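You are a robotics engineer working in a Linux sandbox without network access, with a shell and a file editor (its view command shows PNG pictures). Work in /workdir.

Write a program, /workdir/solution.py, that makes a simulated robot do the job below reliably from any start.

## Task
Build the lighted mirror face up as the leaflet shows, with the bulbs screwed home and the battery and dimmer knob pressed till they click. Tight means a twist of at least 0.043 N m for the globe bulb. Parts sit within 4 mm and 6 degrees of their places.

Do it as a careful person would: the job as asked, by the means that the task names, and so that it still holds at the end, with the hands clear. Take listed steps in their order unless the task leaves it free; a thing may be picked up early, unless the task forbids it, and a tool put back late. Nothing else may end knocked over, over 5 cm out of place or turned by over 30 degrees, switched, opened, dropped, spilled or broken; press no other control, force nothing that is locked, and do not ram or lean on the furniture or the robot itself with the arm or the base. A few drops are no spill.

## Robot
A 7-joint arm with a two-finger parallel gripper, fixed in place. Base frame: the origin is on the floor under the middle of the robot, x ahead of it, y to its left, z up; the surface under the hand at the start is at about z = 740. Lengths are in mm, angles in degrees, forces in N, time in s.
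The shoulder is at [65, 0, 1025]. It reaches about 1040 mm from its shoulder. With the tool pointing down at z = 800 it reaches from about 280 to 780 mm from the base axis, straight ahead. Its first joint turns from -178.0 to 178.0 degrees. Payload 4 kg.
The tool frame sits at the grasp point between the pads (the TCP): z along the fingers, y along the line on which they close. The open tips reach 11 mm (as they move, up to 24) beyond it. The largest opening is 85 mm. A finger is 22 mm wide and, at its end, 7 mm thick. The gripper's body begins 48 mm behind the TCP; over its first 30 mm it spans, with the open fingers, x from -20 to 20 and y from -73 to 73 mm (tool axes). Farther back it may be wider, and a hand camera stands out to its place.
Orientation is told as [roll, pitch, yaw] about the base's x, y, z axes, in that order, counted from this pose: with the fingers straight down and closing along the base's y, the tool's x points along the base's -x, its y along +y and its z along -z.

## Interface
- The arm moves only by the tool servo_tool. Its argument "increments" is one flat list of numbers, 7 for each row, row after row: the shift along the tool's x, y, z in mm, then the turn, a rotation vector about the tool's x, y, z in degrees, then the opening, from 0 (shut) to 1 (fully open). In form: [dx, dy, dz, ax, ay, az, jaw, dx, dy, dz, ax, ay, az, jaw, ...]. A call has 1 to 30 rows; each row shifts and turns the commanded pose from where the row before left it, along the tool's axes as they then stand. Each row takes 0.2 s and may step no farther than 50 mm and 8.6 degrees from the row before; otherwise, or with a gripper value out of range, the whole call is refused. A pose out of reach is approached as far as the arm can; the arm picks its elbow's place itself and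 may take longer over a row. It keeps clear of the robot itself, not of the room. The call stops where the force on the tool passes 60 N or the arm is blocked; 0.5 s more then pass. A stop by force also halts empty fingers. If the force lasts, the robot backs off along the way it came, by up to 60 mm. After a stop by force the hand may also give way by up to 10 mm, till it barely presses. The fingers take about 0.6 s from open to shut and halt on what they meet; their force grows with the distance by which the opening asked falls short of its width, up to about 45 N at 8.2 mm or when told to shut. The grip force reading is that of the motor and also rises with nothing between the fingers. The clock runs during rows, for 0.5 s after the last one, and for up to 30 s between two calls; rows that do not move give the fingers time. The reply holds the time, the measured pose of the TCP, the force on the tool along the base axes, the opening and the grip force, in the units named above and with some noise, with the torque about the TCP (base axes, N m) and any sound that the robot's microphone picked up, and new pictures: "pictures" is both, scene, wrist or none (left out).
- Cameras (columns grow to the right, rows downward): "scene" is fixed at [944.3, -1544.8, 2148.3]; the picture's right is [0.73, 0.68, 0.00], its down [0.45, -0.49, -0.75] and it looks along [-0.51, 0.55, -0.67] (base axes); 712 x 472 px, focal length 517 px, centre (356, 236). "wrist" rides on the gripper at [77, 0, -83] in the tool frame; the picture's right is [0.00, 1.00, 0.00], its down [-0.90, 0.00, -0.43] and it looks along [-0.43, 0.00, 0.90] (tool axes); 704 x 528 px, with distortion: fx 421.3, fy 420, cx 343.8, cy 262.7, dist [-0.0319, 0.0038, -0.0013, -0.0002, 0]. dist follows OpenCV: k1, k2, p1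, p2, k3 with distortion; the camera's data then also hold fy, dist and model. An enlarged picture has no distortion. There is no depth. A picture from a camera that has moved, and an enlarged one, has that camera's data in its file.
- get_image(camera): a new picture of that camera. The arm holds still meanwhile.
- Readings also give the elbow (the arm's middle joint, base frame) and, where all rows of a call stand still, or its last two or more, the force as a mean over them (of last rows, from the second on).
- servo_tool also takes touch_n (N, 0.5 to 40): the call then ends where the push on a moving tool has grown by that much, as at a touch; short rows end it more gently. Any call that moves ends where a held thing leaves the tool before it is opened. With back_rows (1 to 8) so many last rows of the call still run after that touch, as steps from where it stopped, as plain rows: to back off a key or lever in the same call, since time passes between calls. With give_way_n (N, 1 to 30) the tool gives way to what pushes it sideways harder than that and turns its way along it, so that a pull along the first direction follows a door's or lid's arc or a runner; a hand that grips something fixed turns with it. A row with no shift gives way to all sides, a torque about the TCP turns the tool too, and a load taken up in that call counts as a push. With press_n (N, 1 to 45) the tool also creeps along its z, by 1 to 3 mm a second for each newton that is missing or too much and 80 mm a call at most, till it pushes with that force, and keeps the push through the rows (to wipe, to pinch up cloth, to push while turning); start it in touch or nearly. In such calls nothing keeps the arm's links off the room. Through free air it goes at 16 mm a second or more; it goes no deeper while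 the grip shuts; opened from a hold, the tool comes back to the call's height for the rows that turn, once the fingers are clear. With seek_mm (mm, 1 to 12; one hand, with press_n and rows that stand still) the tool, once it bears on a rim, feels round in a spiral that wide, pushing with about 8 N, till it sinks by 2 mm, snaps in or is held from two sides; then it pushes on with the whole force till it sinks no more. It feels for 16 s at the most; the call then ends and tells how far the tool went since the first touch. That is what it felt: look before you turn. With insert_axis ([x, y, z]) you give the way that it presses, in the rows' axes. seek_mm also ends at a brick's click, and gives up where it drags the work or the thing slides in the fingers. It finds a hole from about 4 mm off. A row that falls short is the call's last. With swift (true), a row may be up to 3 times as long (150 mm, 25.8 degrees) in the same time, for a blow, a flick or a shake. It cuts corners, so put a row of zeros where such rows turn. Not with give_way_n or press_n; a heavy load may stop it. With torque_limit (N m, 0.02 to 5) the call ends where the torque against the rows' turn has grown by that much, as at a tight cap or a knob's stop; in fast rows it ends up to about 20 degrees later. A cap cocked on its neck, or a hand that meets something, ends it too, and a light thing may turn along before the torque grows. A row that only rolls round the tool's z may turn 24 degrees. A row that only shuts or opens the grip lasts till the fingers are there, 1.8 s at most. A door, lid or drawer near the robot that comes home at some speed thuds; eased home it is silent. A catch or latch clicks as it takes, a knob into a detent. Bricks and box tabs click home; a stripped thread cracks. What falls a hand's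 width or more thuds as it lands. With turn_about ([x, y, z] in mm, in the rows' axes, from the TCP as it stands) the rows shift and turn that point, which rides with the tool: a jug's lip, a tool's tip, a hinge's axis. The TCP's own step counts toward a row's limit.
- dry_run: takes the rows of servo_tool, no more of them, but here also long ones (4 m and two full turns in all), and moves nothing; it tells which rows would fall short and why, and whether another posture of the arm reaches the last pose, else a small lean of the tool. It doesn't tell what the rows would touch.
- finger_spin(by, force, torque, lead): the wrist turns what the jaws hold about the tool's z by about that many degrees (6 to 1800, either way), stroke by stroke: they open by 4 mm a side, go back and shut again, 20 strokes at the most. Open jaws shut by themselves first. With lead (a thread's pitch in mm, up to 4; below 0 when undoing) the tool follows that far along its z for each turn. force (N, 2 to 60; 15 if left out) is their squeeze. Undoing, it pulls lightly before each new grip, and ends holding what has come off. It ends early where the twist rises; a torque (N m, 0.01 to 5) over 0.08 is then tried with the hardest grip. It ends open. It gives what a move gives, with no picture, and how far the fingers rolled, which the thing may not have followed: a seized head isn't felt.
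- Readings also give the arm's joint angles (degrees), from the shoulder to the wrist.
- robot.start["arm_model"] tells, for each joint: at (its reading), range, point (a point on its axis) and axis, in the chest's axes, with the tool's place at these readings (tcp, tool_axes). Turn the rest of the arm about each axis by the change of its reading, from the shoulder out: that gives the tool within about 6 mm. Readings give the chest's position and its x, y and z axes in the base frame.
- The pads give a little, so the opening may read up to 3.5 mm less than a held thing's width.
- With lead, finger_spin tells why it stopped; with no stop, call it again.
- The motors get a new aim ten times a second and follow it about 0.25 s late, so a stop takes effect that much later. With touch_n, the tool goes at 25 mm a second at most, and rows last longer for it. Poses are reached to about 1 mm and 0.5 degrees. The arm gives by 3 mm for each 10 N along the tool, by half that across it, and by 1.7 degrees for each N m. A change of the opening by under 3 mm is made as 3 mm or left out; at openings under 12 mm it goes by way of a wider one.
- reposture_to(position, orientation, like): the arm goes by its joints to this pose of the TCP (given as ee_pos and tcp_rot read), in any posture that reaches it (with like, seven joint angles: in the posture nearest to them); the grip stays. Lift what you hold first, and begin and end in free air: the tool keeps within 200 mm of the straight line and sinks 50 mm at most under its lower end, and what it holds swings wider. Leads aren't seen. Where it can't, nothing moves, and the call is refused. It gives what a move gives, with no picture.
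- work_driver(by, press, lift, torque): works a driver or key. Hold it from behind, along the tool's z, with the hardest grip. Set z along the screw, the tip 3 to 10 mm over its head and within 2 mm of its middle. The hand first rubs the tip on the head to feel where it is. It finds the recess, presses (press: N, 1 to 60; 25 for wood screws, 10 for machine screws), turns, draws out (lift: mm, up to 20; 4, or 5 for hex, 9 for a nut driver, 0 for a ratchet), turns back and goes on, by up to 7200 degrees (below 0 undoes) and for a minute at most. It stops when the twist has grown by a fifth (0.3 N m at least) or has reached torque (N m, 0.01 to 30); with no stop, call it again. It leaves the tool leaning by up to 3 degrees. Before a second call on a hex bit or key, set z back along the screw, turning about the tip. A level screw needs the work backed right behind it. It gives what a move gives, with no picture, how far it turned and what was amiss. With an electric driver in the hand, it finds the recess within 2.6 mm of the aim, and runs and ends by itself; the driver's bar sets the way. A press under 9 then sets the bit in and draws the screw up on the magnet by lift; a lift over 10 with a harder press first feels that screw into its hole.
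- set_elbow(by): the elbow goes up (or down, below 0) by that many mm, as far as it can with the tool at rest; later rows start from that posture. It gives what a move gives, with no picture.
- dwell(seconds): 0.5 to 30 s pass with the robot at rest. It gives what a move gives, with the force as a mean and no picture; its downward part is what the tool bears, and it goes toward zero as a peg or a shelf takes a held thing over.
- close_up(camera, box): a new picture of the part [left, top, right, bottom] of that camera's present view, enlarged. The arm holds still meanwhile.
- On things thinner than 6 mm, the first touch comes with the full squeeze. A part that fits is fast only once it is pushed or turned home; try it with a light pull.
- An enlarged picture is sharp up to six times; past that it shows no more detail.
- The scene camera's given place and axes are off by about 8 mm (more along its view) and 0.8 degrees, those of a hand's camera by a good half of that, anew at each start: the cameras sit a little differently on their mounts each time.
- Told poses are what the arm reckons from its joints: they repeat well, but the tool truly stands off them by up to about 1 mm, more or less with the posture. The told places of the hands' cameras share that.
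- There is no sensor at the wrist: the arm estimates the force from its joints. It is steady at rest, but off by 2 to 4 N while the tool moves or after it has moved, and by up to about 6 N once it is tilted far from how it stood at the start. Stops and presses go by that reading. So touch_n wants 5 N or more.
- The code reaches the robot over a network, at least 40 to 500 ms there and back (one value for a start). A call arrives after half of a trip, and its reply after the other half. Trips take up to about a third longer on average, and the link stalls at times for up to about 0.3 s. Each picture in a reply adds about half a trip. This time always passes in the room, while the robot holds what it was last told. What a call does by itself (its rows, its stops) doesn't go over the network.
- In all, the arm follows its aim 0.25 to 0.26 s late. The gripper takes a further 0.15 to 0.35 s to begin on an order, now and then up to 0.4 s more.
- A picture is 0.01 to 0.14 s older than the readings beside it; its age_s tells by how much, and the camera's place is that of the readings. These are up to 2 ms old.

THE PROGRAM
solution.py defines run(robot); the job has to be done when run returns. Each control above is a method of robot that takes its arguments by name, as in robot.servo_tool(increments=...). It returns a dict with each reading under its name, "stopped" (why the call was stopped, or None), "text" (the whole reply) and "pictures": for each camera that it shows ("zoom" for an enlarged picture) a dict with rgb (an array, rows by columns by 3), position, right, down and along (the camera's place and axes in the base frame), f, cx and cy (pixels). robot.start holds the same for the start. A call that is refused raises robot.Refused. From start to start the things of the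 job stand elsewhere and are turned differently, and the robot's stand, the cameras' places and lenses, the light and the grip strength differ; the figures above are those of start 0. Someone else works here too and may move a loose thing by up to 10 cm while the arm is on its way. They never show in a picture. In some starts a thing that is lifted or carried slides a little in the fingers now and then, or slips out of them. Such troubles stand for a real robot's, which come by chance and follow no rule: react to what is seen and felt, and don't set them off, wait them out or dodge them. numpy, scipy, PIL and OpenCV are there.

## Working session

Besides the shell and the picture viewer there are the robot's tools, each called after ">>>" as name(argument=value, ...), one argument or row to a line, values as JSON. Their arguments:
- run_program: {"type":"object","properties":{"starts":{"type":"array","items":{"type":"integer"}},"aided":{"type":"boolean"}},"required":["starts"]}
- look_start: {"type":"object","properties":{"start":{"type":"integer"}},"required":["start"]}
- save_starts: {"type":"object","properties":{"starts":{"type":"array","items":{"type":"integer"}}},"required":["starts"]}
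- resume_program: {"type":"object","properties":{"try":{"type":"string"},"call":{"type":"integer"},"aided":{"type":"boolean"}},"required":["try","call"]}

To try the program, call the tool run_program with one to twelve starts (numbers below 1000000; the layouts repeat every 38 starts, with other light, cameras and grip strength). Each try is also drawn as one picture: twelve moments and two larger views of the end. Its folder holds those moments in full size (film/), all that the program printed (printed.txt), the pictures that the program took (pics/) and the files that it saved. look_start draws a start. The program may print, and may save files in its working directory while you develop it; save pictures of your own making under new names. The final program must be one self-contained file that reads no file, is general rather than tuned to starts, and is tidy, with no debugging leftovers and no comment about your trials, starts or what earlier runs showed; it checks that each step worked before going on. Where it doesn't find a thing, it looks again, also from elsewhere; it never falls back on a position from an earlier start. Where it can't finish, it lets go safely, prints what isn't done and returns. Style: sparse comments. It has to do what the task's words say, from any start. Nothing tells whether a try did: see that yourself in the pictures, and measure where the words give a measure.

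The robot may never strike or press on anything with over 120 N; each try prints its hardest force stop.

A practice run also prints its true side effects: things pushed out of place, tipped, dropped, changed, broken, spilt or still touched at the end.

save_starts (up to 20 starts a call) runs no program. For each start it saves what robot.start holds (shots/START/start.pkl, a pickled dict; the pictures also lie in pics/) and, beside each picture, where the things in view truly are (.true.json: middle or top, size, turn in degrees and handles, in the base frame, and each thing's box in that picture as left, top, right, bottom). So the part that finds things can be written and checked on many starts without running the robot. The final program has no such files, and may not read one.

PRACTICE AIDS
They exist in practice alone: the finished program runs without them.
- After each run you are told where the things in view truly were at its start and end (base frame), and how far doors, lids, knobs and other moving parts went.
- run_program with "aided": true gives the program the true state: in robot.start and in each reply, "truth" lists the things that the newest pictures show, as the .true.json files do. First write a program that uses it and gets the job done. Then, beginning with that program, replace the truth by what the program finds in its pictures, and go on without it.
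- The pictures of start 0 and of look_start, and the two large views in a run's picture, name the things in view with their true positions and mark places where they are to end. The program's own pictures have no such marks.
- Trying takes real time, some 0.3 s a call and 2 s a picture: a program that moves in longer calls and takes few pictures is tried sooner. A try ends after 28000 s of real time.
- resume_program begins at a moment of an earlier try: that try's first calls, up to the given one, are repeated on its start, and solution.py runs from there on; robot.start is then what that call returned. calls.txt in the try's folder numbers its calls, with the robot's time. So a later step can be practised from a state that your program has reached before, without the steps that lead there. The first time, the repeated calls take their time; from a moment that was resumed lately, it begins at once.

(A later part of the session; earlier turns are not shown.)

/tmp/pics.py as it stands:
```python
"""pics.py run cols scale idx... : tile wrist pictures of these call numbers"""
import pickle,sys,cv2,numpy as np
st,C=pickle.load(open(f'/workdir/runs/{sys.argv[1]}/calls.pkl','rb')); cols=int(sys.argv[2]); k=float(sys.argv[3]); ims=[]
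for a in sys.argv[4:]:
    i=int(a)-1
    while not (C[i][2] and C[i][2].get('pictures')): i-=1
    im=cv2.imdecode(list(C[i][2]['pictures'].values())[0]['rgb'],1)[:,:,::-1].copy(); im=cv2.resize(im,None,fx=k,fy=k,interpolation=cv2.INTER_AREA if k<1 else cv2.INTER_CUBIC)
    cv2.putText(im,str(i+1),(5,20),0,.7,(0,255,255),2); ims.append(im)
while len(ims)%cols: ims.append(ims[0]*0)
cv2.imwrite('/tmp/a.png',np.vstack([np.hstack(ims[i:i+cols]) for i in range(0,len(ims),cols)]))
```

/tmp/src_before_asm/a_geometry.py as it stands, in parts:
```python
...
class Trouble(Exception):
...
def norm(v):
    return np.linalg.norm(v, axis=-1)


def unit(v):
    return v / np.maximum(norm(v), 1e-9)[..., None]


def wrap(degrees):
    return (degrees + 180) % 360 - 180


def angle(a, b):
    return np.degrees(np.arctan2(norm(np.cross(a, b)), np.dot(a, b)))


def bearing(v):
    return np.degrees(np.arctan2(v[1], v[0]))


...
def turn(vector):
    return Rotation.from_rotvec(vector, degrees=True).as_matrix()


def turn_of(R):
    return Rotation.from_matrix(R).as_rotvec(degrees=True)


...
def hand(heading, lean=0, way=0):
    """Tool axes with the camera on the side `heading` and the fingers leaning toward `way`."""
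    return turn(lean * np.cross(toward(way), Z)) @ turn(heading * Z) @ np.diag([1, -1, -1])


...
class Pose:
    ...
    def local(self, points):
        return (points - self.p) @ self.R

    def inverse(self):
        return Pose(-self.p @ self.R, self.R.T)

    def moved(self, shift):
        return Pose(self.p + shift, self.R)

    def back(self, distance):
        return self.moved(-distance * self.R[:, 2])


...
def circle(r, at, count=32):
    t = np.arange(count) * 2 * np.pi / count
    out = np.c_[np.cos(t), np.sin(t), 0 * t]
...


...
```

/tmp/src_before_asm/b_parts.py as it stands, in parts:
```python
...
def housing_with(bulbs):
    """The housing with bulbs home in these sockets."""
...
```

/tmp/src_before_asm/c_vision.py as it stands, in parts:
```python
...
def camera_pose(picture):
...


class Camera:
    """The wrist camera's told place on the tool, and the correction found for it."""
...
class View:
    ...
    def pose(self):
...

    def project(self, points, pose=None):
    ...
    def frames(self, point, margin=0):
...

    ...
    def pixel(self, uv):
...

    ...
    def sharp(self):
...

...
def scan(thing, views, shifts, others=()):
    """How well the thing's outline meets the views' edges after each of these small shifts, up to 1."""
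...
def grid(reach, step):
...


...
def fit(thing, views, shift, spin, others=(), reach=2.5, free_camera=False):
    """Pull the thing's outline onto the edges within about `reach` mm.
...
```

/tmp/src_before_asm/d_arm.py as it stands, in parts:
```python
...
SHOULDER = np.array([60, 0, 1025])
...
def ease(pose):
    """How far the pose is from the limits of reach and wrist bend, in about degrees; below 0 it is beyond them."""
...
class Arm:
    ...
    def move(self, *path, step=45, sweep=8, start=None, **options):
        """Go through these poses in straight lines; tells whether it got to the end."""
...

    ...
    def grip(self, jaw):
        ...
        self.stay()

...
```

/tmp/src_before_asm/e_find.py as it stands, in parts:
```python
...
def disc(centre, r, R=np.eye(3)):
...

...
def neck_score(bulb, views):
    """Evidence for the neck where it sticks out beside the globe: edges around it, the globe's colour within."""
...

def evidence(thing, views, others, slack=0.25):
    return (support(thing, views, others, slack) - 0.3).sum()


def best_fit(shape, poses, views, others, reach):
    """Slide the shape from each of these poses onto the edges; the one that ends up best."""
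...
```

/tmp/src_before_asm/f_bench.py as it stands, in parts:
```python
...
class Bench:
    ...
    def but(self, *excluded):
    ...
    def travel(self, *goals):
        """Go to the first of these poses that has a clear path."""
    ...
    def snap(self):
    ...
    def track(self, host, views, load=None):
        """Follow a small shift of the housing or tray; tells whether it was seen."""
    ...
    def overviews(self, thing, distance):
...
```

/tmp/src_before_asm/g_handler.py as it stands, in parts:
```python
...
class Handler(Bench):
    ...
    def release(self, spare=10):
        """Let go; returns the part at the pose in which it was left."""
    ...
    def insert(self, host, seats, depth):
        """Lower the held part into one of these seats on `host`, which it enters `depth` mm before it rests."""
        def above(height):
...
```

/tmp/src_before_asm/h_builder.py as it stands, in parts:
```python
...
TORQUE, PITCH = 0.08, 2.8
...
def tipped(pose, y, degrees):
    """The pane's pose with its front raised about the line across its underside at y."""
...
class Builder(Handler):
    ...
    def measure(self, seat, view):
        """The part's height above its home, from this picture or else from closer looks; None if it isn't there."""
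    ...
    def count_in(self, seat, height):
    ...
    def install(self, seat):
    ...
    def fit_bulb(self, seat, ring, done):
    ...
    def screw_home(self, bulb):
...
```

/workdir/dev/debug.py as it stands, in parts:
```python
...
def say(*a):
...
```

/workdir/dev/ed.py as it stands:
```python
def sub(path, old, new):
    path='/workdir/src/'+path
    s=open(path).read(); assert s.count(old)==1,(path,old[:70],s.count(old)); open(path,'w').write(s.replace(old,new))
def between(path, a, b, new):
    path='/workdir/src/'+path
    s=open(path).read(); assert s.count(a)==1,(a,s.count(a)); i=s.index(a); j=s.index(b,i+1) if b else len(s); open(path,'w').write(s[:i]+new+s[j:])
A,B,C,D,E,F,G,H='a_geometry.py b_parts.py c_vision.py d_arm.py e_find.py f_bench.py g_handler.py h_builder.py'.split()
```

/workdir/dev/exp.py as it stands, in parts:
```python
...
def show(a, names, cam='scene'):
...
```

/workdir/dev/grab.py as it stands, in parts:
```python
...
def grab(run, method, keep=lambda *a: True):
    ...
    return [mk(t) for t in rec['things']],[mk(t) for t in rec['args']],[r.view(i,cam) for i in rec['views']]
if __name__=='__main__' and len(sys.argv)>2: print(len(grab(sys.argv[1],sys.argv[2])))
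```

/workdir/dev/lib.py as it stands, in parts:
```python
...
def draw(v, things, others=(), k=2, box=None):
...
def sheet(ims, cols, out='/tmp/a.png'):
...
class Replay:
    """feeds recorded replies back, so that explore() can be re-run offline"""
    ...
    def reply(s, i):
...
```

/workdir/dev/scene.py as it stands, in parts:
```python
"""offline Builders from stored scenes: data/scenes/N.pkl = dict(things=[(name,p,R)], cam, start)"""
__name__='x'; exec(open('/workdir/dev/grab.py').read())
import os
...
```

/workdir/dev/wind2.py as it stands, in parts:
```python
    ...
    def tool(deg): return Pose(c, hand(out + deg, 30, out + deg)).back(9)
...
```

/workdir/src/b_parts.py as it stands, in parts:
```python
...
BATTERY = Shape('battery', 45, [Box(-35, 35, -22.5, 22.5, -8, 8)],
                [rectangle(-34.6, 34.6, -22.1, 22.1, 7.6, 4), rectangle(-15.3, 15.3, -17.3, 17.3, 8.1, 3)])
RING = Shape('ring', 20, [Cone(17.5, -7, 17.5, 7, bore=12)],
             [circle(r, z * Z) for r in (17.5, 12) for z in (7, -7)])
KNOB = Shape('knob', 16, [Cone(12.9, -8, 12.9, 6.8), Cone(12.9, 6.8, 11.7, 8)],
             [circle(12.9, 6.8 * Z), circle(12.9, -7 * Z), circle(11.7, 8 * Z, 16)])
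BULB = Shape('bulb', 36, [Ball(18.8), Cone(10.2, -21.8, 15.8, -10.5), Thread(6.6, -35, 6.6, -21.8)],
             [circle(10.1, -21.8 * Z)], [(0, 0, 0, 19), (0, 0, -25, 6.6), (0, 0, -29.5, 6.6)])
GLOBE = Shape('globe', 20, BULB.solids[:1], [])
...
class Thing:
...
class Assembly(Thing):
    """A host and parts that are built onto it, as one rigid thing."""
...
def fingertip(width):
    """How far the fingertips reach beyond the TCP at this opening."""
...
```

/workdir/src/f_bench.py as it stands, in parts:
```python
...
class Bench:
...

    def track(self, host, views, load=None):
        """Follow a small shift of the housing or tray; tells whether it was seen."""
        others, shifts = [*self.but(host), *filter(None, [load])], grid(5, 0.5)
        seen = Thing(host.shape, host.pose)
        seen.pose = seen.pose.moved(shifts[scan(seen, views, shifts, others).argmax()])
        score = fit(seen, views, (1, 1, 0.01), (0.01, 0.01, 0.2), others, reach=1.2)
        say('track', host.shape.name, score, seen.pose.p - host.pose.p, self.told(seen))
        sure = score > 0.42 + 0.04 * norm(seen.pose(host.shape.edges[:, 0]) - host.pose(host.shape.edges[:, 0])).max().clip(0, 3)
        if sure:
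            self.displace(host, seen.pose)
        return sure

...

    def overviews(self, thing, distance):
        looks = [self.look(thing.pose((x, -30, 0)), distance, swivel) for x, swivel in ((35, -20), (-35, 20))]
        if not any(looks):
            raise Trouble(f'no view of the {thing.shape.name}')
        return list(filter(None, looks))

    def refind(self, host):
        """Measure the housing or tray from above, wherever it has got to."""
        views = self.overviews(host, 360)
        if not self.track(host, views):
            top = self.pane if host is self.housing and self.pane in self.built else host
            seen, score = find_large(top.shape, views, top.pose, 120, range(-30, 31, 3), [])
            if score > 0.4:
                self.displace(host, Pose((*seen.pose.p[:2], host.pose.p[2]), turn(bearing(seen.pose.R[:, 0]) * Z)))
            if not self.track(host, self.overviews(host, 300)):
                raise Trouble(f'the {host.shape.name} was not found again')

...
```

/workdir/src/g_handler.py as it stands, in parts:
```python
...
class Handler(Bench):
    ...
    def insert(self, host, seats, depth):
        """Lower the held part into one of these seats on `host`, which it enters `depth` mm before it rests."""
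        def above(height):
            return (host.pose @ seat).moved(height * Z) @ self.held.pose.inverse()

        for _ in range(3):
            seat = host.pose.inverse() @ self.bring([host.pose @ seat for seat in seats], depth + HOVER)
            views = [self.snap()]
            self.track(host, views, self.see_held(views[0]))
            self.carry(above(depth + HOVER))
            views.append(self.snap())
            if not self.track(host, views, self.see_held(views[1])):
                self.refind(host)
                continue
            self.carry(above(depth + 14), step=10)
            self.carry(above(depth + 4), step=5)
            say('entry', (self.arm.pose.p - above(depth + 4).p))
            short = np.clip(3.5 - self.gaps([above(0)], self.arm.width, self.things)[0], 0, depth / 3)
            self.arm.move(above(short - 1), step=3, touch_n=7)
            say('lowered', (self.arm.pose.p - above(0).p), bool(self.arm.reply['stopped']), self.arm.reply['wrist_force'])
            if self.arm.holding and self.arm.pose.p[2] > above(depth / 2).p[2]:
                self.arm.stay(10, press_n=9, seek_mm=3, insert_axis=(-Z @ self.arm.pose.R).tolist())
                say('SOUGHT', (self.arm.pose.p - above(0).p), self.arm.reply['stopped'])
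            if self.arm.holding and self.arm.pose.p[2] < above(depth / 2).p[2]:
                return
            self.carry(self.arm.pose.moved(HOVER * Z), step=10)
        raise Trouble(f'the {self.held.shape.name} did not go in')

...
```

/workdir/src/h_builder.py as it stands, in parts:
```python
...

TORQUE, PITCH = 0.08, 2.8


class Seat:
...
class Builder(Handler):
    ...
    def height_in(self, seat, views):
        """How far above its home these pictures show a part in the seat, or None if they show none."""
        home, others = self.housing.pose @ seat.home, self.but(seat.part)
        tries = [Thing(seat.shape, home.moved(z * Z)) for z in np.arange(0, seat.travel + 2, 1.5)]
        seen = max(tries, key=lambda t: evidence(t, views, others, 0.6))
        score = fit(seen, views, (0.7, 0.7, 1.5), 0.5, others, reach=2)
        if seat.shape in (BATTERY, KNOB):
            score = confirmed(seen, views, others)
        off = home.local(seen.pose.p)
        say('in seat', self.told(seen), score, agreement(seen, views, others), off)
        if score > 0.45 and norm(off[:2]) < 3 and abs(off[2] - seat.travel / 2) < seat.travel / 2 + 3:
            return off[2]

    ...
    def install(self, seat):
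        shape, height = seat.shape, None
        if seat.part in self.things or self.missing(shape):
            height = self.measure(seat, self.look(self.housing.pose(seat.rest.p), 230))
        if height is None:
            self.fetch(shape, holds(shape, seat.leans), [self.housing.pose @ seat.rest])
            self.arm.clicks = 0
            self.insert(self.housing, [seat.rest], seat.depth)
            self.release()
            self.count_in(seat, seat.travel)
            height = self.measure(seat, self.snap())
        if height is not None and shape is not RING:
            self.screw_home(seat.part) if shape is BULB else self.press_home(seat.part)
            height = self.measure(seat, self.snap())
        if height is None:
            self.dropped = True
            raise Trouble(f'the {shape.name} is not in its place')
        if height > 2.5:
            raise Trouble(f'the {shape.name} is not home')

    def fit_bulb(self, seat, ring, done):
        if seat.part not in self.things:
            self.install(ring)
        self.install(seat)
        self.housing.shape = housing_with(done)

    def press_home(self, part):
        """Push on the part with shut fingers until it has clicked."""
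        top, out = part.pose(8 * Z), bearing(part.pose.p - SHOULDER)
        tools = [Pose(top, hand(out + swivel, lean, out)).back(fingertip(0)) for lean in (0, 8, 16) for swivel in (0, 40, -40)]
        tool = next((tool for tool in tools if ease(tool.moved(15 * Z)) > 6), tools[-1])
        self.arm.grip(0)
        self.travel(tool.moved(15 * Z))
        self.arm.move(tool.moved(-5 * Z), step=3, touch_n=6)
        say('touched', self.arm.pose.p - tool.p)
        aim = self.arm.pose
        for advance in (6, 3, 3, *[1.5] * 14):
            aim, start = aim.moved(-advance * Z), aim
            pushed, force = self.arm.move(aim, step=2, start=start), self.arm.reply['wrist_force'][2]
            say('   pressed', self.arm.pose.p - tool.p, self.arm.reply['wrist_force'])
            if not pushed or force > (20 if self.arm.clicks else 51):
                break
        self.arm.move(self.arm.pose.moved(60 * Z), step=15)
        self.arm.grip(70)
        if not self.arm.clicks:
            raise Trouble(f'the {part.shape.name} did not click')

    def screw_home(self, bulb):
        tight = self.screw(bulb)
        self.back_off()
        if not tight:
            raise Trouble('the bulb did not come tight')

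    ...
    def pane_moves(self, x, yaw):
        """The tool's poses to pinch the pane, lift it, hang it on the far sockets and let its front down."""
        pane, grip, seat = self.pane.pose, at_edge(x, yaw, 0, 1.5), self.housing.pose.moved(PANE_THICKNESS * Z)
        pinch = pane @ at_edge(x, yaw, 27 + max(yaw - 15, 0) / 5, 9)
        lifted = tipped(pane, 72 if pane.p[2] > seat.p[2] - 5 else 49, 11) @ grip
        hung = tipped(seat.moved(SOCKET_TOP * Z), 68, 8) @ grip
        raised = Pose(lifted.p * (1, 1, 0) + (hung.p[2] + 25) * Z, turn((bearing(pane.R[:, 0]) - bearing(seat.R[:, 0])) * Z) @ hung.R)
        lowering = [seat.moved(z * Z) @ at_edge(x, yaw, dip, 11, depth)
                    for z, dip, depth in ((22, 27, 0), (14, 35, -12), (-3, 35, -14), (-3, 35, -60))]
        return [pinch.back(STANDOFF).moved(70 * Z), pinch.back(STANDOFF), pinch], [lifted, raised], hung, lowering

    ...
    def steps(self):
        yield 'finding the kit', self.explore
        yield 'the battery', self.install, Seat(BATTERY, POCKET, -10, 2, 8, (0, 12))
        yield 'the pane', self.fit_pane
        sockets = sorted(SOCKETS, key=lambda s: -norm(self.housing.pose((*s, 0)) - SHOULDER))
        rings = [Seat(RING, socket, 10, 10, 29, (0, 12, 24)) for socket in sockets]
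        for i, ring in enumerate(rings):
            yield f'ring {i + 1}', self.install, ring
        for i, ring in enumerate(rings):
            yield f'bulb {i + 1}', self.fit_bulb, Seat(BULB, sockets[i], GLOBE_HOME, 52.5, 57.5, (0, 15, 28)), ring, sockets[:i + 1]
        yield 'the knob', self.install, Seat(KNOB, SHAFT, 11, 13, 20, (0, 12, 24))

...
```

```bash
cd /workdir; python - <<'E'
exec(open('/workdir/dev/ed.py').read())
between(F,'    def track(self, host, views, load=None):','    def overviews(','''    def track(self, host, views, load=None, spin=0.01):
        """Follow a small shift of the housing or tray; tells whether it was seen."""
        parts, shifts = self.built * (host is self.housing), grid(5, 0.5)
        others, whole = [*self.but(host, *parts), *filter(None, [load])], Assembly(host, parts)
        whole.pose = whole.pose.moved(shifts[scan(whole, views, shifts, others).argmax()])
        score = fit(whole, views, (1, 1, 0.01), (0.01, 0.01, spin), others, reach=1.2)
        say('track', host.shape.name, score, whole.pose.p - host.pose.p)
        if score < 0.35:
            return False
        self.displace(host, whole.pose)
        firm = Assembly(host, [part for part in parts if part.shape is BULB])
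        score = fit(firm, views, (0.7, 0.7, 0.01), 0.01, others + [part for part in parts if part.shape is not BULB], reach=1.2)
        say('   firm', score, firm.pose.p - host.pose.p, self.told(firm), bearing(firm.pose.R[:, 0]))
        self.displace(host, firm.pose)
        return True

    def displace(self, host, pose):
        change, host.pose = pose @ host.pose.inverse(), pose
        for part in self.built * (host is self.housing):
            part.pose = change @ part.pose

''')
sub(F,"        if not self.track(host, views):\n            top =","        if not self.track(host, views, spin=1):\n            top =")
sub(F,"self.track(host, self.overviews(host, 300)):","self.track(host, self.overviews(host, 300), spin=1):")
sub(H,"        self.install(seat)\n        self.housing.shape = housing_with(done)\n","        self.install(seat)\n")
sub(H,"def fit_bulb(self, seat, ring, done):","def fit_bulb(self, seat, ring):")
sub(H,", ring, sockets[:i + 1]",", ring")
sub(G,"""            if self.arm.holding and self.arm.pose.p[2] < above(depth / 2).p[2]:
                return
""","""            off = self.arm.pose.p - above(0).p
            if self.arm.holding and off[2] < depth / 2 and norm(off[:2]) < 3.5:
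                return
""")
# battery and knob are pushed home while held
sub(H,"""            self.insert(self.housing, [seat.rest], seat.depth)
            self.release()
            self.count_in(seat, seat.travel)
            height = self.measure(seat, self.snap())
        if height is not None and shape is not RING:
            self.screw_home(seat.part) if shape is BULB else self.press_home(seat.part)
            height = self.measure(seat, self.snap())
""","""            self.insert(self.housing, [seat.rest], seat.depth)
            if shape in SNAP_FITS:
                self.arm.jaw = 0
                self.push(((self.housing.pose @ seat.home) @ self.held.pose.inverse()).p[2] - 2)
            self.release()
            self.count_in(seat, 0 if self.arm.clicks else seat.travel)
            height = self.measure(seat, self.snap())
        if height is not None and (shape is BULB or shape in SNAP_FITS and (height > 2.5 or not self.arm.clicks)):
            self.screw_home(seat.part) if shape is BULB else self.press_home(seat.part)
            height = self.measure(seat, self.snap())
""")
between(H,'    def press_home(self, part):','    def screw_home(','''    def push(self, lowest):
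        """Push straight down until there is a click, the force is at its limit or the TCP is at the height `lowest`."""
        aim, force = self.arm.pose, np.zeros(3)
        for _ in range(30):
            aim, start = aim.moved((*0.12 * force[:2], -np.clip((54 - force[2]) / 4, 1, 4))), aim
            if not self.arm.move(aim, step=2, start=start):
                return
            force = np.array(self.arm.reply['wrist_force'])
            say('   pushed', self.arm.pose.p[2] - lowest, self.arm.pose.p - aim.p, force, turn_of(self.arm.pose.R @ aim.R.T))
            if force[2] > (20 if self.arm.clicks else 51) or self.arm.pose.p[2] < lowest:
                break
        self.arm.move(self.arm.pose, step=4, start=aim)
        say('   eased', self.arm.pose.p[2] - lowest, self.arm.reply['wrist_force'])

    def press_home(self, part):
        """Push on the part with shut fingers until it has clicked."""
        top, out = part.pose(8 * Z), bearing(part.pose.p - SHOULDER)
        tools = [Pose(top, hand(out + swivel, lean, out)).back(fingertip(0)) for lean in (0, 4, 8) for swivel in (0, 40, -40)]
        tools = [tool for tool in tools if ease(tool.moved(15 * Z)) > 1]
        self.arm.grip(0)
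        self.travel(*[tool.moved(15 * Z) for tool in tools])
        self.arm.move(self.arm.pose.moved(-20 * Z), step=3, touch_n=6)
        self.push(self.arm.pose.p[2] - 16)
        self.arm.move(self.arm.pose.moved(60 * Z), step=15)
        self.arm.grip(70)
        if not self.arm.clicks:
            raise Trouble(f'the {part.shape.name} did not click')

''')
sub(H,"TORQUE, PITCH = 0.08, 2.8\n","TORQUE, PITCH = 0.08, 2.8\nSNAP_FITS = BATTERY, KNOB\n")
sub(H,"if seat.shape in (BATTERY, KNOB):","if seat.shape in SNAP_FITS:")
# pane: steep lift, wider choice of grips
sub(H,"""        lifted = tipped(pane, 72 if pane.p[2] > seat.p[2] - 5 else 49, 11) @ grip
""","""        lifted = tipped(pane, 72 if pane.p[2] > seat.p[2] - 5 else 49, 19) @ grip
""")
sub(H,"""        raised = Pose(lifted.p * (1, 1, 0) + (hung.p[2] + 25) * Z, turn((bearing(pane.R[:, 0]) - bearing(seat.R[:, 0])) * Z) @ hung.R)
""","""        raised = Pose(lifted.p * (1, 1, 0) + (hung.p[2] + 62) * Z + ((seat.p - pane.p) @ seat.R[:, 1]) * seat.R[:, 1], lifted.R)
""")
E
grep -n "shift\|inspected\|found\|TROUBLE\|drag" runs/030_start7/log.txt | tail -20; grep -n "shift\|inspected\|found\|TROUBLE\|drag\|pick" runs/030_start20/log.txt | head -40
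```

```text
218:[425] inspected bulb@[276 134  19] t136/139 err[-0.6 -0.  -0.8]
219:[425] TROUBLE fit_bulb no way to take a bulb
221:[429] shift bulb@[276 134  19] t136
222:[434] inspected bulb@[276 134  19] t136/139 err[-0.5 -0.  -0.8]
223:[434] TROUBLE fit_bulb no way to take a bulb
225:[438] shift bulb@[276 134  19] t136
226:[443] inspected bulb@[276 134  18] t136/139 err[-0.5 -0.1 -1. ]
227:[443] TROUBLE fit_bulb no way to take a bulb
229:[447] shift bulb@[276 134  18] t136
230:[452] inspected bulb@[276 134  18] t136/139 err[-0.6 -0.  -1. ]
231:[452] TROUBLE fit_bulb no way to take a bulb
233:[456] shift bulb@[276 134  18] t136
234:[461] inspected bulb@[276 134  19] t136/139 err[-0.5 -0.1 -0.7]
235:[461] TROUBLE fit_bulb no way to take a bulb
237:[465] shift bulb@[276 134  19] t136
238:[470] inspected bulb@[276 134  19] t136/139 err[-0.4 -0.1 -0.7]
239:[470] TROUBLE fit_bulb no way to take a bulb
241:[474] shift bulb@[276 134  19] t136
242:[479] inspected bulb@[276 134  19] t136/139 err[-0.5 -0.3 -0.7]
243:[479] TROUBLE fit_bulb no way to take a bulb
8:[36] found battery@[ 113 -190   14] t8/8 err[-0.4  0.5  0.1] yaw0.0
9:[36] found bulb@[153 138  20] t67/68 err[1.4 0.5 1. ] bulb@[302 176  19] t70/68 err[0.4 0.1 0.5] bulb@[394 -42  24] t67/68 err[ 0.1  0.2 -1.1] bulb@[255   1  43] t0/0 err[0.1 0.5 0.1] bulb@[325   1  42] t0/0 err[ 0.2  0.9 -0.6] bulb@[255  71  42] t0/0 err[ 1.   1.3 -0.5]
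17:[36] found ring@[ -11 -165   13] t0/0 err[0.  1.1 0.1] ring@[321 -69  12] t0/0 err[ 0.2  0.2 -1.1] ring@[ 368 -125   12] t0/0 err[-0.4  0.3 -0.9] ring@[ 249 -168   12] t0/0 err[-0.4  0.7 -0.6] ring@[166 -88  12] t0/0 err[-0.1  0.2 -0.6] ring@[250 -57  12] t0/0 err[ 0.5  0.9 -0.6]
22:[36] found knob@[-186 -182   14] t0
24:[39] pick battery@[ 114 -189   14] t8/8 err[ 1.   0.4 -0.2] yaw0.1 0.94 moved [ 1.33 -0.13 -0.35] lean 12.0 jaw 60 roll -6.21 ease 28.63
48:[72] shift bulb@[153 138  20] t67/68 err[1.4 0.5 1. ]
49:[77] inspected bulb@[153 137  18] t69/68 err[ 0.8  0.8 -1.4]
51:[219] TROUBLE fit_pane no way to take the pane
52:[220] shift bulb@[153 137  18] t69/68 err[ 0.8  0.8 -1.4]
53:[225] inspected bulb@[153 137  18] t68/68 err[ 0.7  0.9 -0.8]
54:[226] drag [110.     0.23  -0.03] 10.0
56:[230] dragged [-0.29 -1.36  6.07] None [0.7, 0.5, 0.8]
57:[237] found bulb@[184 140  18] t79/160 err[-3.4  3.4 -9.1]
58:[237] TROUBLE fit_pane the bulb is not where it was
59:[238] shift bulb@[184 140  18] t79/160 err[-3.4  3.4 -9.1]
60:[243] inspected bulb@[184 139  19] t57/160 err[ -4.7  -2.6 -11.1]
61:[246] pick bulb@[184 140  19] t54/160 err[ -4.3  -2.3 -11.5] 0.68 moved [ 0.24  0.   -0.03] lean 68.0 jaw 52.6 roll 5.3 ease 85.71
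64:[262] inspected bulb@[ 219 -145   25] t69/70 err[ 0.6 -0.1 -0. ]
66:[404] TROUBLE fit_pane no way to take the pane
68:[547] TROUBLE fit_pane no way to take the pane
70:[690] TROUBLE fit_pane no way to take the pane
72:[833] TROUBLE fit_pane no way to take the pane
74:[976] TROUBLE fit_pane no way to take the pane
76:[1119] TROUBLE fit_pane no way to take the pane
```

```bash
cd /workdir; python dev/pics.py 030_start7 2 1 422 424 >/dev/null; python - <<'E'
exec(open('/workdir/dev/grab.py').read().replace("__name__=='__main__'","False"))
r=Replay('030_start7')
print([(i,c[0]) for i,c in enumerate(r.calls[418:427],418)])
print([t for t in r.calls[424][2].get('truth',[]) if 'bulb' in t['name']])
E
```

```text
[(418, 'servo_tool'), (419, 'get_image'), (420, 'dry_run'), (421, 'servo_tool'), (422, 'get_image'), (423, 'servo_tool'), (424, 'get_image'), (425, 'servo_tool'), (426, 'dry_run')]
[{'name': 'globe bulb', 'centre': [356.0, 599.0, 821.0], 'size': [38.0, 38.0, 54.0], 'yaw': 54.0, 'tilt': 0, 'foot_top_z': [794.0, 848.0]}, {'name': 'globe bulb', 'centre': [506.0, 453.0, 821.0], 'size': [38.0, 38.0, 54.0], 'yaw': 19.0, 'tilt': 0, 'foot_top_z': [794.0, 848.0]}, {'name': 'globe bulb', 'centre': [261.0, 501.0, 821.0], 'size': [38.0, 38.0, 54.0], 'yaw': 117.0, 'tilt': 0, 'foot_top_z': [794.0, 848.0]}, {'name': 'globe bulb', 'centre': [459.0, 404.0, 821.0], 'size': [38.0, 38.0, 54.0], 'yaw': -46.0, 'tilt': 0, 'foot_top_z': [794.0, 848.0]}, {'name': 'globe bulb', 'centre': [671.0, 378.0, 765.0], 'size': [38.0, 38.0, 54.0], 'yaw': 23.0, 'tilt': 139, 'foot_top_z': [730.0, 800.0]}, {'name': 'globe bulb', 'centre': [308.0, 550.0, 821.0], 'size': [38.0, 38.0, 54.0], 'yaw': -72.0, 'tilt': 0, 'foot_top_z': [794.0, 848.0]}]
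```

View /tmp/a.png

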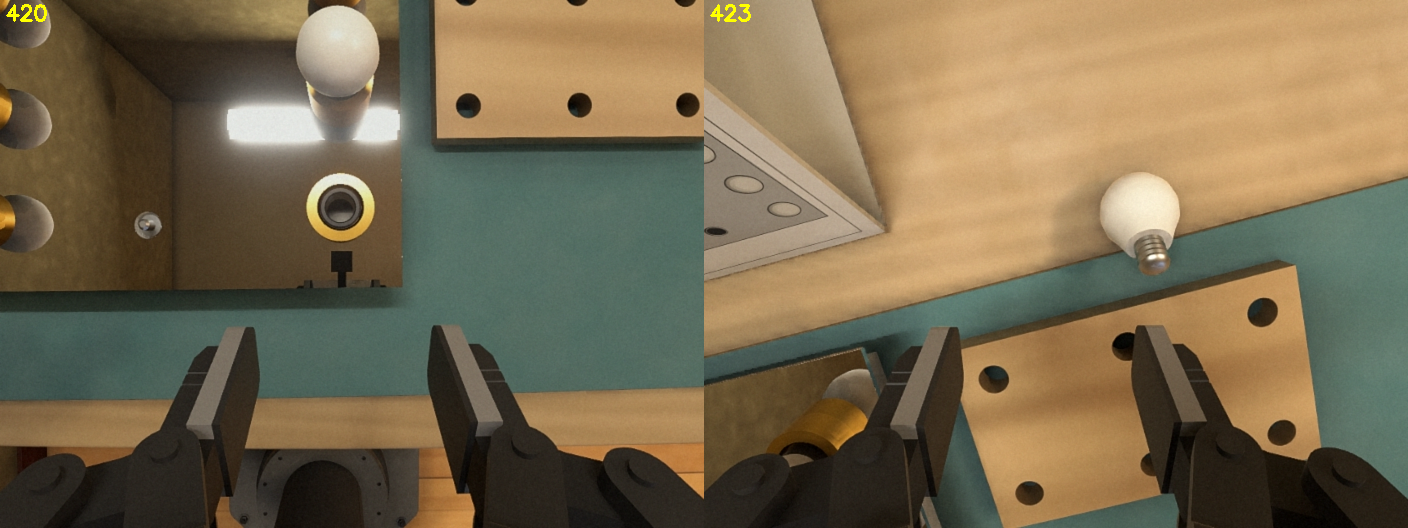

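```bash
cd /workdir; python - <<'E'
exec(open('/workdir/dev/ed.py').read())
sub(E,'def evidence(thing,','''def cap_score(bulb, views):
    """Evidence for the cap where it would stand dark in front of the globe."""
    cap, total = np.concatenate([circle(4, -z * Z, 6)[:, 0] for z in (25, 29, 33)]), 0
    for view in views:
        eye, globe = unit(bulb.pose.local(view.pose.p)), view.colours(disc(bulb.pose.p, 15))
        colours = view.colours(bulb.pose(cap[(norm(np.cross(cap, eye)) < 15.5) & (cap @ eye > 0)]))
        if len(globe):
            total += (np.clip(1 - colours.mean(1) / np.percentile(globe.mean(1), 70), 0, 0.4) - 0.2).sum()
    return total / len(views)


def evidence(thing,''')
E
cat > /tmp/b1.py <<'E'
__name__='x'; exec(open('/workdir/dev/grab.py').read())
import re
def cam_of(run,r):
    l=[x for x in open(f'/workdir/runs/{run}/log.txt') if 'calibrated' in x][0]
    a=[np.array(x.split(),float) for x in re.findall(r'\[([-\d. e]+)\]',l)[1:]]
    class Rb: start=r.start
    cam=Camera(Arm(Rb).pose.inverse()@camera_pose(r.start['pictures']['wrist'])); cam.correction=Pose(a[1],turn(a[2])); cam.doubt=.6
    return cam
def cases(run):
    r=Replay(run); cam=cam_of(run,r)
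    for i,c in enumerate(r.calls):
        if c[0]=='get_image' and 'close_looks' in c[3] and i+2<len(r.calls) and r.calls[i+2][0]=='get_image' and 'close_looks' in r.calls[i+2][3]:
            vs=[r.view(i,cam),r.view(i+2,cam)]
            for t in r.calls[i+2][2].get('truth',[]):
                if 'bulb' in t['name'] and t['tilt']>20 and all(v.frames(np.array(t['centre']),-60) for v in vs): yield i,vs,t
if __name__=='x' and len(sys.argv)>1:
  for run in sys.argv[1:]:
    seen=set()
    for i,vs,t in cases(run):
        if tuple(t['centre']) in seen: continue
        seen.add(tuple(t['centre']))
        c=best_fit(GLOBE,[Pose(np.array(t['centre'])+z*Z) for z in (-6,-3,0,3)],vs,[],10).p
        bulbs=[Thing(BULB,Pose(c,turn(a*Z)@turn(tilt*Y))) for tilt in range(110,181,10) for a in range(0,360,12)]
        sc=[cap_score(b,vs) for b in bulbs]; b=bulbs[np.argmax(sc)]
        true=unit(c-t['centre'])
        print(run,i,t['tilt'],'true az',round(bearing(true)),'cap',round(max(sc),2),round(angle(b.pose.R[:,2],Z)),round(bearing(b.pose.R[:,2])))
E
python /tmp/b1.py 030_start7 030_start20 030_start2 030_start33 030_start0 030_start36 030_start22
```

```text
030_start7 359 100 true az -50 cap 0.08 140 72
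030_start7 378 68 true az -102 cap 0.53 140 -24
030_start7 413 139 true az 34 cap 1.36 160 36
030_start20 74 68 true az -49 cap 0.35 140 -108
030_start20 234 160 true az -37 cap 1.14 170 -72
030_start20 234 68 true az 17 cap 0.2 120 -48
030_start20 259 70 true az 136 cap 0.4 140 -24
030_start2 87 67 true az -124 cap 1.03 140 -48
030_start2 174 67 true az -93 cap 0.58 120 132
030_start2 296 68 true az -74 cap 0.79 150 -60
030_start2 372 68 true az -74 cap 1.61 140 -48
030_start2 415 68 true az 95 cap 0.04 130 -24
030_start2 434 68 true az -121 cap 0.28 140 -24
030_start33 74 95 true az -161 cap 0.98 140 -60
030_start33 86 68 true az -159 cap 1.15 140 -48
030_start33 103 68 true az -156 cap 1.15 140 -60
030_start33 120 67 true az 127 cap 0.21 140 -96
030_start33 120 68 true az 24 cap 0.75 130 -36
030_start33 137 68 true az 136 cap 0.17 140 -12
030_start33 161 68 true az 171 cap 0.32 140 -24
030_start33 358 100 true az -156 cap 0.53 140 -84
030_start33 525 68 true az -5 cap 0.07 130 84
030_start33 550 68 true az 178 cap 0.44 140 -24
030_start0 346 67 true az -90 cap 0.04 130 -12
030_start0 368 68 true az -14 cap 0.47 120 72
030_start0 422 68 true az -131 cap 0.34 140 -24
030_start36 403 68 true az 133 cap 1.09 120 72
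030_start36 403 68 true az 40 cap 0.06 130 -48
030_start36 422 68 true az 170 cap 0.38 140 -24
030_start36 477 67 true az 173 cap 0.34 140 -24
030_start22 76 67 true az -19 cap 0.05 130 108
030_start22 95 68 true az -59 cap 0.34 160 -72
030_start22 95 68 true az -165 cap 0.19 140 60
030_start22 374 68 true az 139 cap 0.25 140 84
030_start22 467 68 true az 37 cap 0.04 120 120
030_start22 486 68 true az -118 cap 0.16 140 72
```

```bash
cd /workdir; cat > /tmp/b2.py <<'E'
import sys; A_=sys.argv; sys.argv=A_[:1]
exec(open('/tmp/b1.py').read())
ims=[]
for run,want in (('030_start20',(234,240)),('030_start7',(413,359)),('030_start2',(372,)),('030_start33',(86,))):
    for i,vs,t in cases(run):
        if i in want and (t['tilt']>150 or run!='030_start20'):
            for v in vs:
                ims.append(cv2.resize(draw(v,[],k=2,box=(np.array(t['centre']),130)),(260,260)))
sheet(ims,6)
E
python /tmp/b2.py
```

```text
(no output)
```

View /tmp/a.png

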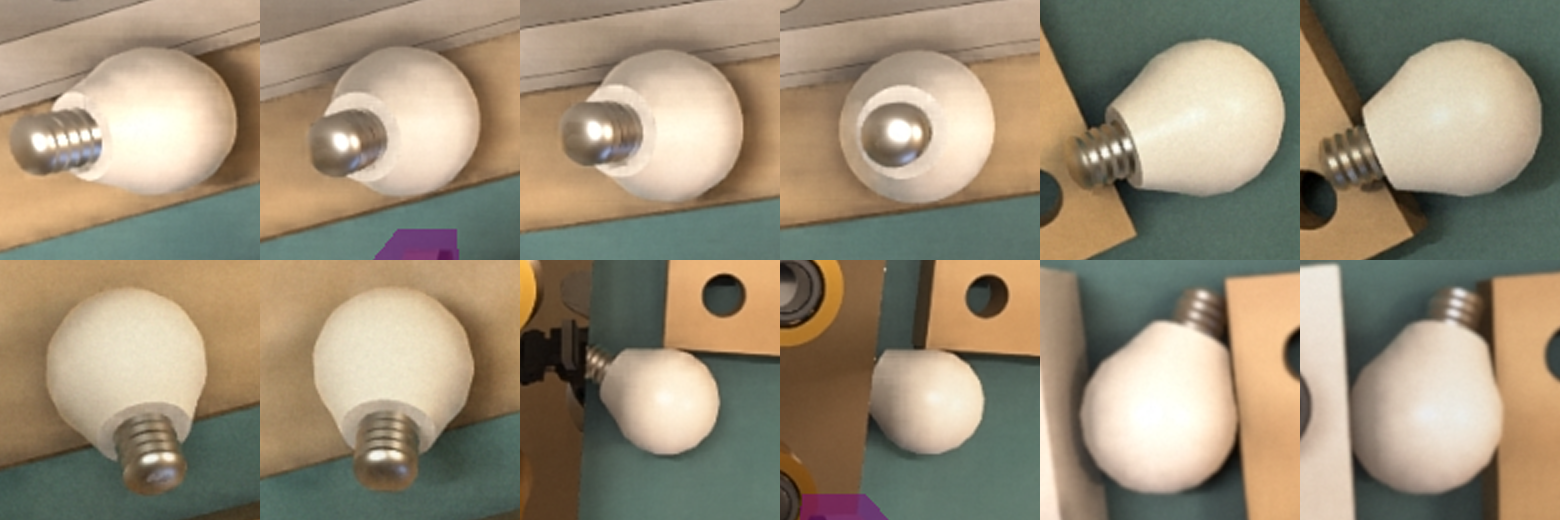

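```bash
cd /workdir; python - <<'E'
exec(open('/workdir/dev/ed.py').read())
between(E,'def cap_score(bulb, views):','def evidence(thing,','''def cap_score(bulb, views):
    """Evidence for the cap: the picture is busy wherever it would show."""
    cap, total = np.concatenate([circle(4.5, -z * Z, 8)[:, 0] for z in range(24, 35, 2)]), 0
    for view in views:
        eye = unit(bulb.pose.local(view.pose.p))
        pixels = view.pixel(view.project(bulb.pose(cap[(norm(np.cross(cap, eye)) > 22) | (cap @ eye > 0)])))
        slope = norm(view.sharp[pixels].astype(float))
        total += ((slope ** 2 / (slope ** 2 + 0.025 ** 2) - 0.4) * view.clear[pixels]).sum()
    return total


''')
s=open('/tmp/b1.py').read()
i=s.index("        bulbs=[Thing")
s=s[:i]+'''        bulbs=[Thing(BULB,Pose(c,turn(a*Z)@turn(tilt*Y))) for tilt in (68,98,125,145,165) for a in range(0,360,8)]
        sc=np.array([cap_score(b,vs) for b in bulbs]); nk=np.array([neck_score(b,vs) for b in bulbs])
        true=unit(c-t['centre'])
        f=lambda s:(lambda b:f"{s.max():5.1f} t{angle(b.pose.R[:,2],Z):3.0f} d{wrap(bearing(b.pose.R[:,2])-bearing(true)):4.0f} |")(bulbs[s.argmax()])
        print(run,i,t['tilt'],'cap',f(sc),'neck',f(nk),'sum',f(sc+nk),f(sc/2+nk))
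'''
open('/tmp/b1.py','w').write(s)
E
python /tmp/b1.py 030_start7 030_start20 030_start2 030_start33 030_start0 030_start36 030_start22
```

```text
030_start7 359 100 cap  46.4 t 98 d   2 | neck   4.5 t145 d  10 | sum  45.3 t 98 d   2 |  22.1 t 98 d   2 |
030_start7 378 68 cap  38.8 t 68 d  -2 | neck  19.0 t 68 d  -2 | sum  57.7 t 68 d  -2 |  38.4 t 68 d  -2 |
030_start7 413 139 cap  42.2 t145 d  14 | neck   0.0 t165 d -34 | sum  39.9 t145 d  14 |  19.2 t145 d  -2 |
030_start20 74 68 cap  37.4 t 68 d -15 | neck  13.0 t 68 d  -7 | sum  47.3 t 68 d  -7 |  30.2 t 68 d  -7 |
030_start20 234 160 cap  42.5 t165 d -11 | neck   0.7 t165 d  13 | sum  42.0 t165 d  -3 |  21.0 t165 d  -3 |
030_start20 234 68 cap  45.3 t 68 d  -1 | neck  11.7 t 68 d  -1 | sum  57.0 t 68 d  -1 |  34.3 t 68 d  -1 |
030_start20 259 70 cap  37.5 t 98 d -16 | neck  17.8 t 68 d   0 | sum  50.2 t 68 d   0 |  34.0 t 68 d   0 |
030_start2 87 67 cap  44.1 t 98 d  20 | neck  11.7 t 68 d  12 | sum  49.5 t 68 d  20 |  30.5 t 68 d  12 |
030_start2 174 67 cap  29.4 t 68 d   5 | neck  18.7 t 68 d  13 | sum  45.3 t 68 d   5 |  31.8 t 68 d  13 |
030_start2 296 68 cap  35.7 t125 d -54 | neck   7.1 t 68 d  10 | sum  33.0 t125 d -62 |  17.0 t 68 d  10 |
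030_start2 372 68 cap  36.3 t145 d  50 | neck  10.1 t125 d   2 | sum  32.7 t145 d  50 |  20.9 t125 d   2 |
030_start2 415 68 cap  35.5 t 68 d  -7 | neck  14.7 t 68 d  -7 | sum  50.2 t 68 d  -7 |  32.4 t 68 d  -7 |
030_start2 434 68 cap  39.6 t 68 d   9 | neck  18.6 t 68 d   9 | sum  58.2 t 68 d   9 |  38.4 t 68 d   9 |
030_start33 74 95 cap  33.6 t145 d 145 | neck   4.1 t145 d   1 | sum  35.0 t 98 d   1 |  19.1 t 98 d   1 |
030_start33 86 68 cap  45.0 t 68 d  -1 | neck  16.5 t 68 d  -1 | sum  61.5 t 68 d  -1 |  39.0 t 68 d  -1 |
030_start33 103 68 cap  42.6 t 68 d  -4 | neck  17.9 t 68 d  -4 | sum  60.5 t 68 d  -4 |  39.2 t 68 d  -4 |
030_start33 120 67 cap  34.1 t 68 d  -7 | neck  16.4 t 68 d   1 | sum  48.9 t 68 d   1 |  32.7 t 68 d   1 |
030_start33 120 68 cap  42.7 t 68 d   0 | neck   9.1 t 68 d   0 | sum  51.9 t 68 d   0 |  30.5 t 68 d   0 |
030_start33 137 68 cap  32.0 t 68 d  -0 | neck  13.5 t 68 d  -0 | sum  45.5 t 68 d  -0 |  29.5 t 68 d  -0 |
030_start33 161 68 cap  37.1 t 68 d  -3 | neck  17.8 t 68 d   5 | sum  54.2 t 68 d  -3 |  35.6 t 68 d  -3 |
030_start33 358 100 cap  47.3 t 98 d   4 | neck   0.1 t165 d-140 | sum  36.4 t125 d  12 |  15.3 t125 d  12 |
030_start33 525 68 cap  36.2 t 68 d   5 | neck  16.7 t 68 d   5 | sum  52.9 t 68 d   5 |  34.8 t 68 d   5 |
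030_start33 550 68 cap  39.7 t 68 d  -2 | neck  19.5 t 68 d  -2 | sum  59.2 t 68 d  -2 |  39.3 t 68 d  -2 |
030_start0 346 67 cap  40.9 t 68 d  -6 | neck  18.3 t 68 d  -6 | sum  59.3 t 68 d  -6 |  38.8 t 68 d  -6 |
030_start0 368 68 cap  39.7 t 68 d   6 | neck  15.9 t 68 d -10 | sum  43.0 t 68 d  -2 |  29.1 t 68 d -10 |
030_start0 422 68 cap  41.4 t 68 d  -5 | neck  21.4 t 68 d  -5 | sum  62.8 t 68 d  -5 |  42.1 t 68 d  -5 |
030_start36 403 68 cap  48.1 t 68 d  -5 | neck   4.0 t125 d -13 | sum  48.5 t 68 d   3 |  25.0 t 68 d   3 |
030_start36 403 68 cap  36.0 t 68 d  -8 | neck  17.6 t 68 d  -8 | sum  53.6 t 68 d  -8 |  35.6 t 68 d  -8 |
030_start36 422 68 cap  38.1 t 68 d   6 | neck  18.0 t 68 d   6 | sum  56.1 t 68 d   6 |  37.1 t 68 d   6 |
030_start36 477 67 cap  42.4 t 68 d   3 | neck  15.9 t 68 d   3 | sum  58.4 t 68 d   3 |  37.1 t 68 d   3 |
030_start22 76 67 cap  33.4 t 68 d  -5 | neck  15.8 t 68 d  -5 | sum  49.2 t 68 d  -5 |  32.5 t 68 d  -5 |
030_start22 95 68 cap  23.5 t 98 d -21 | neck  10.1 t 68 d  -5 | sum  31.6 t 68 d  -5 |  20.8 t 68 d  -5 |
030_start22 95 68 cap  41.6 t 68 d  -3 | neck  17.9 t 68 d  -3 | sum  59.5 t 68 d  -3 |  38.7 t 68 d  -3 |
030_start22 374 68 cap  39.4 t 68 d   5 | neck  20.2 t 68 d   5 | sum  59.6 t 68 d   5 |  39.9 t 68 d   5 |
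030_start22 467 68 cap  35.8 t 68 d   3 | neck  16.6 t 68 d   3 | sum  52.4 t 68 d   3 |  34.5 t 68 d   3 |
030_start22 486 68 cap  37.2 t 68 d  -2 | neck  19.8 t 68 d  -2 | sum  57.1 t 68 d  -2 |  38.5 t 68 d  -2 |
```

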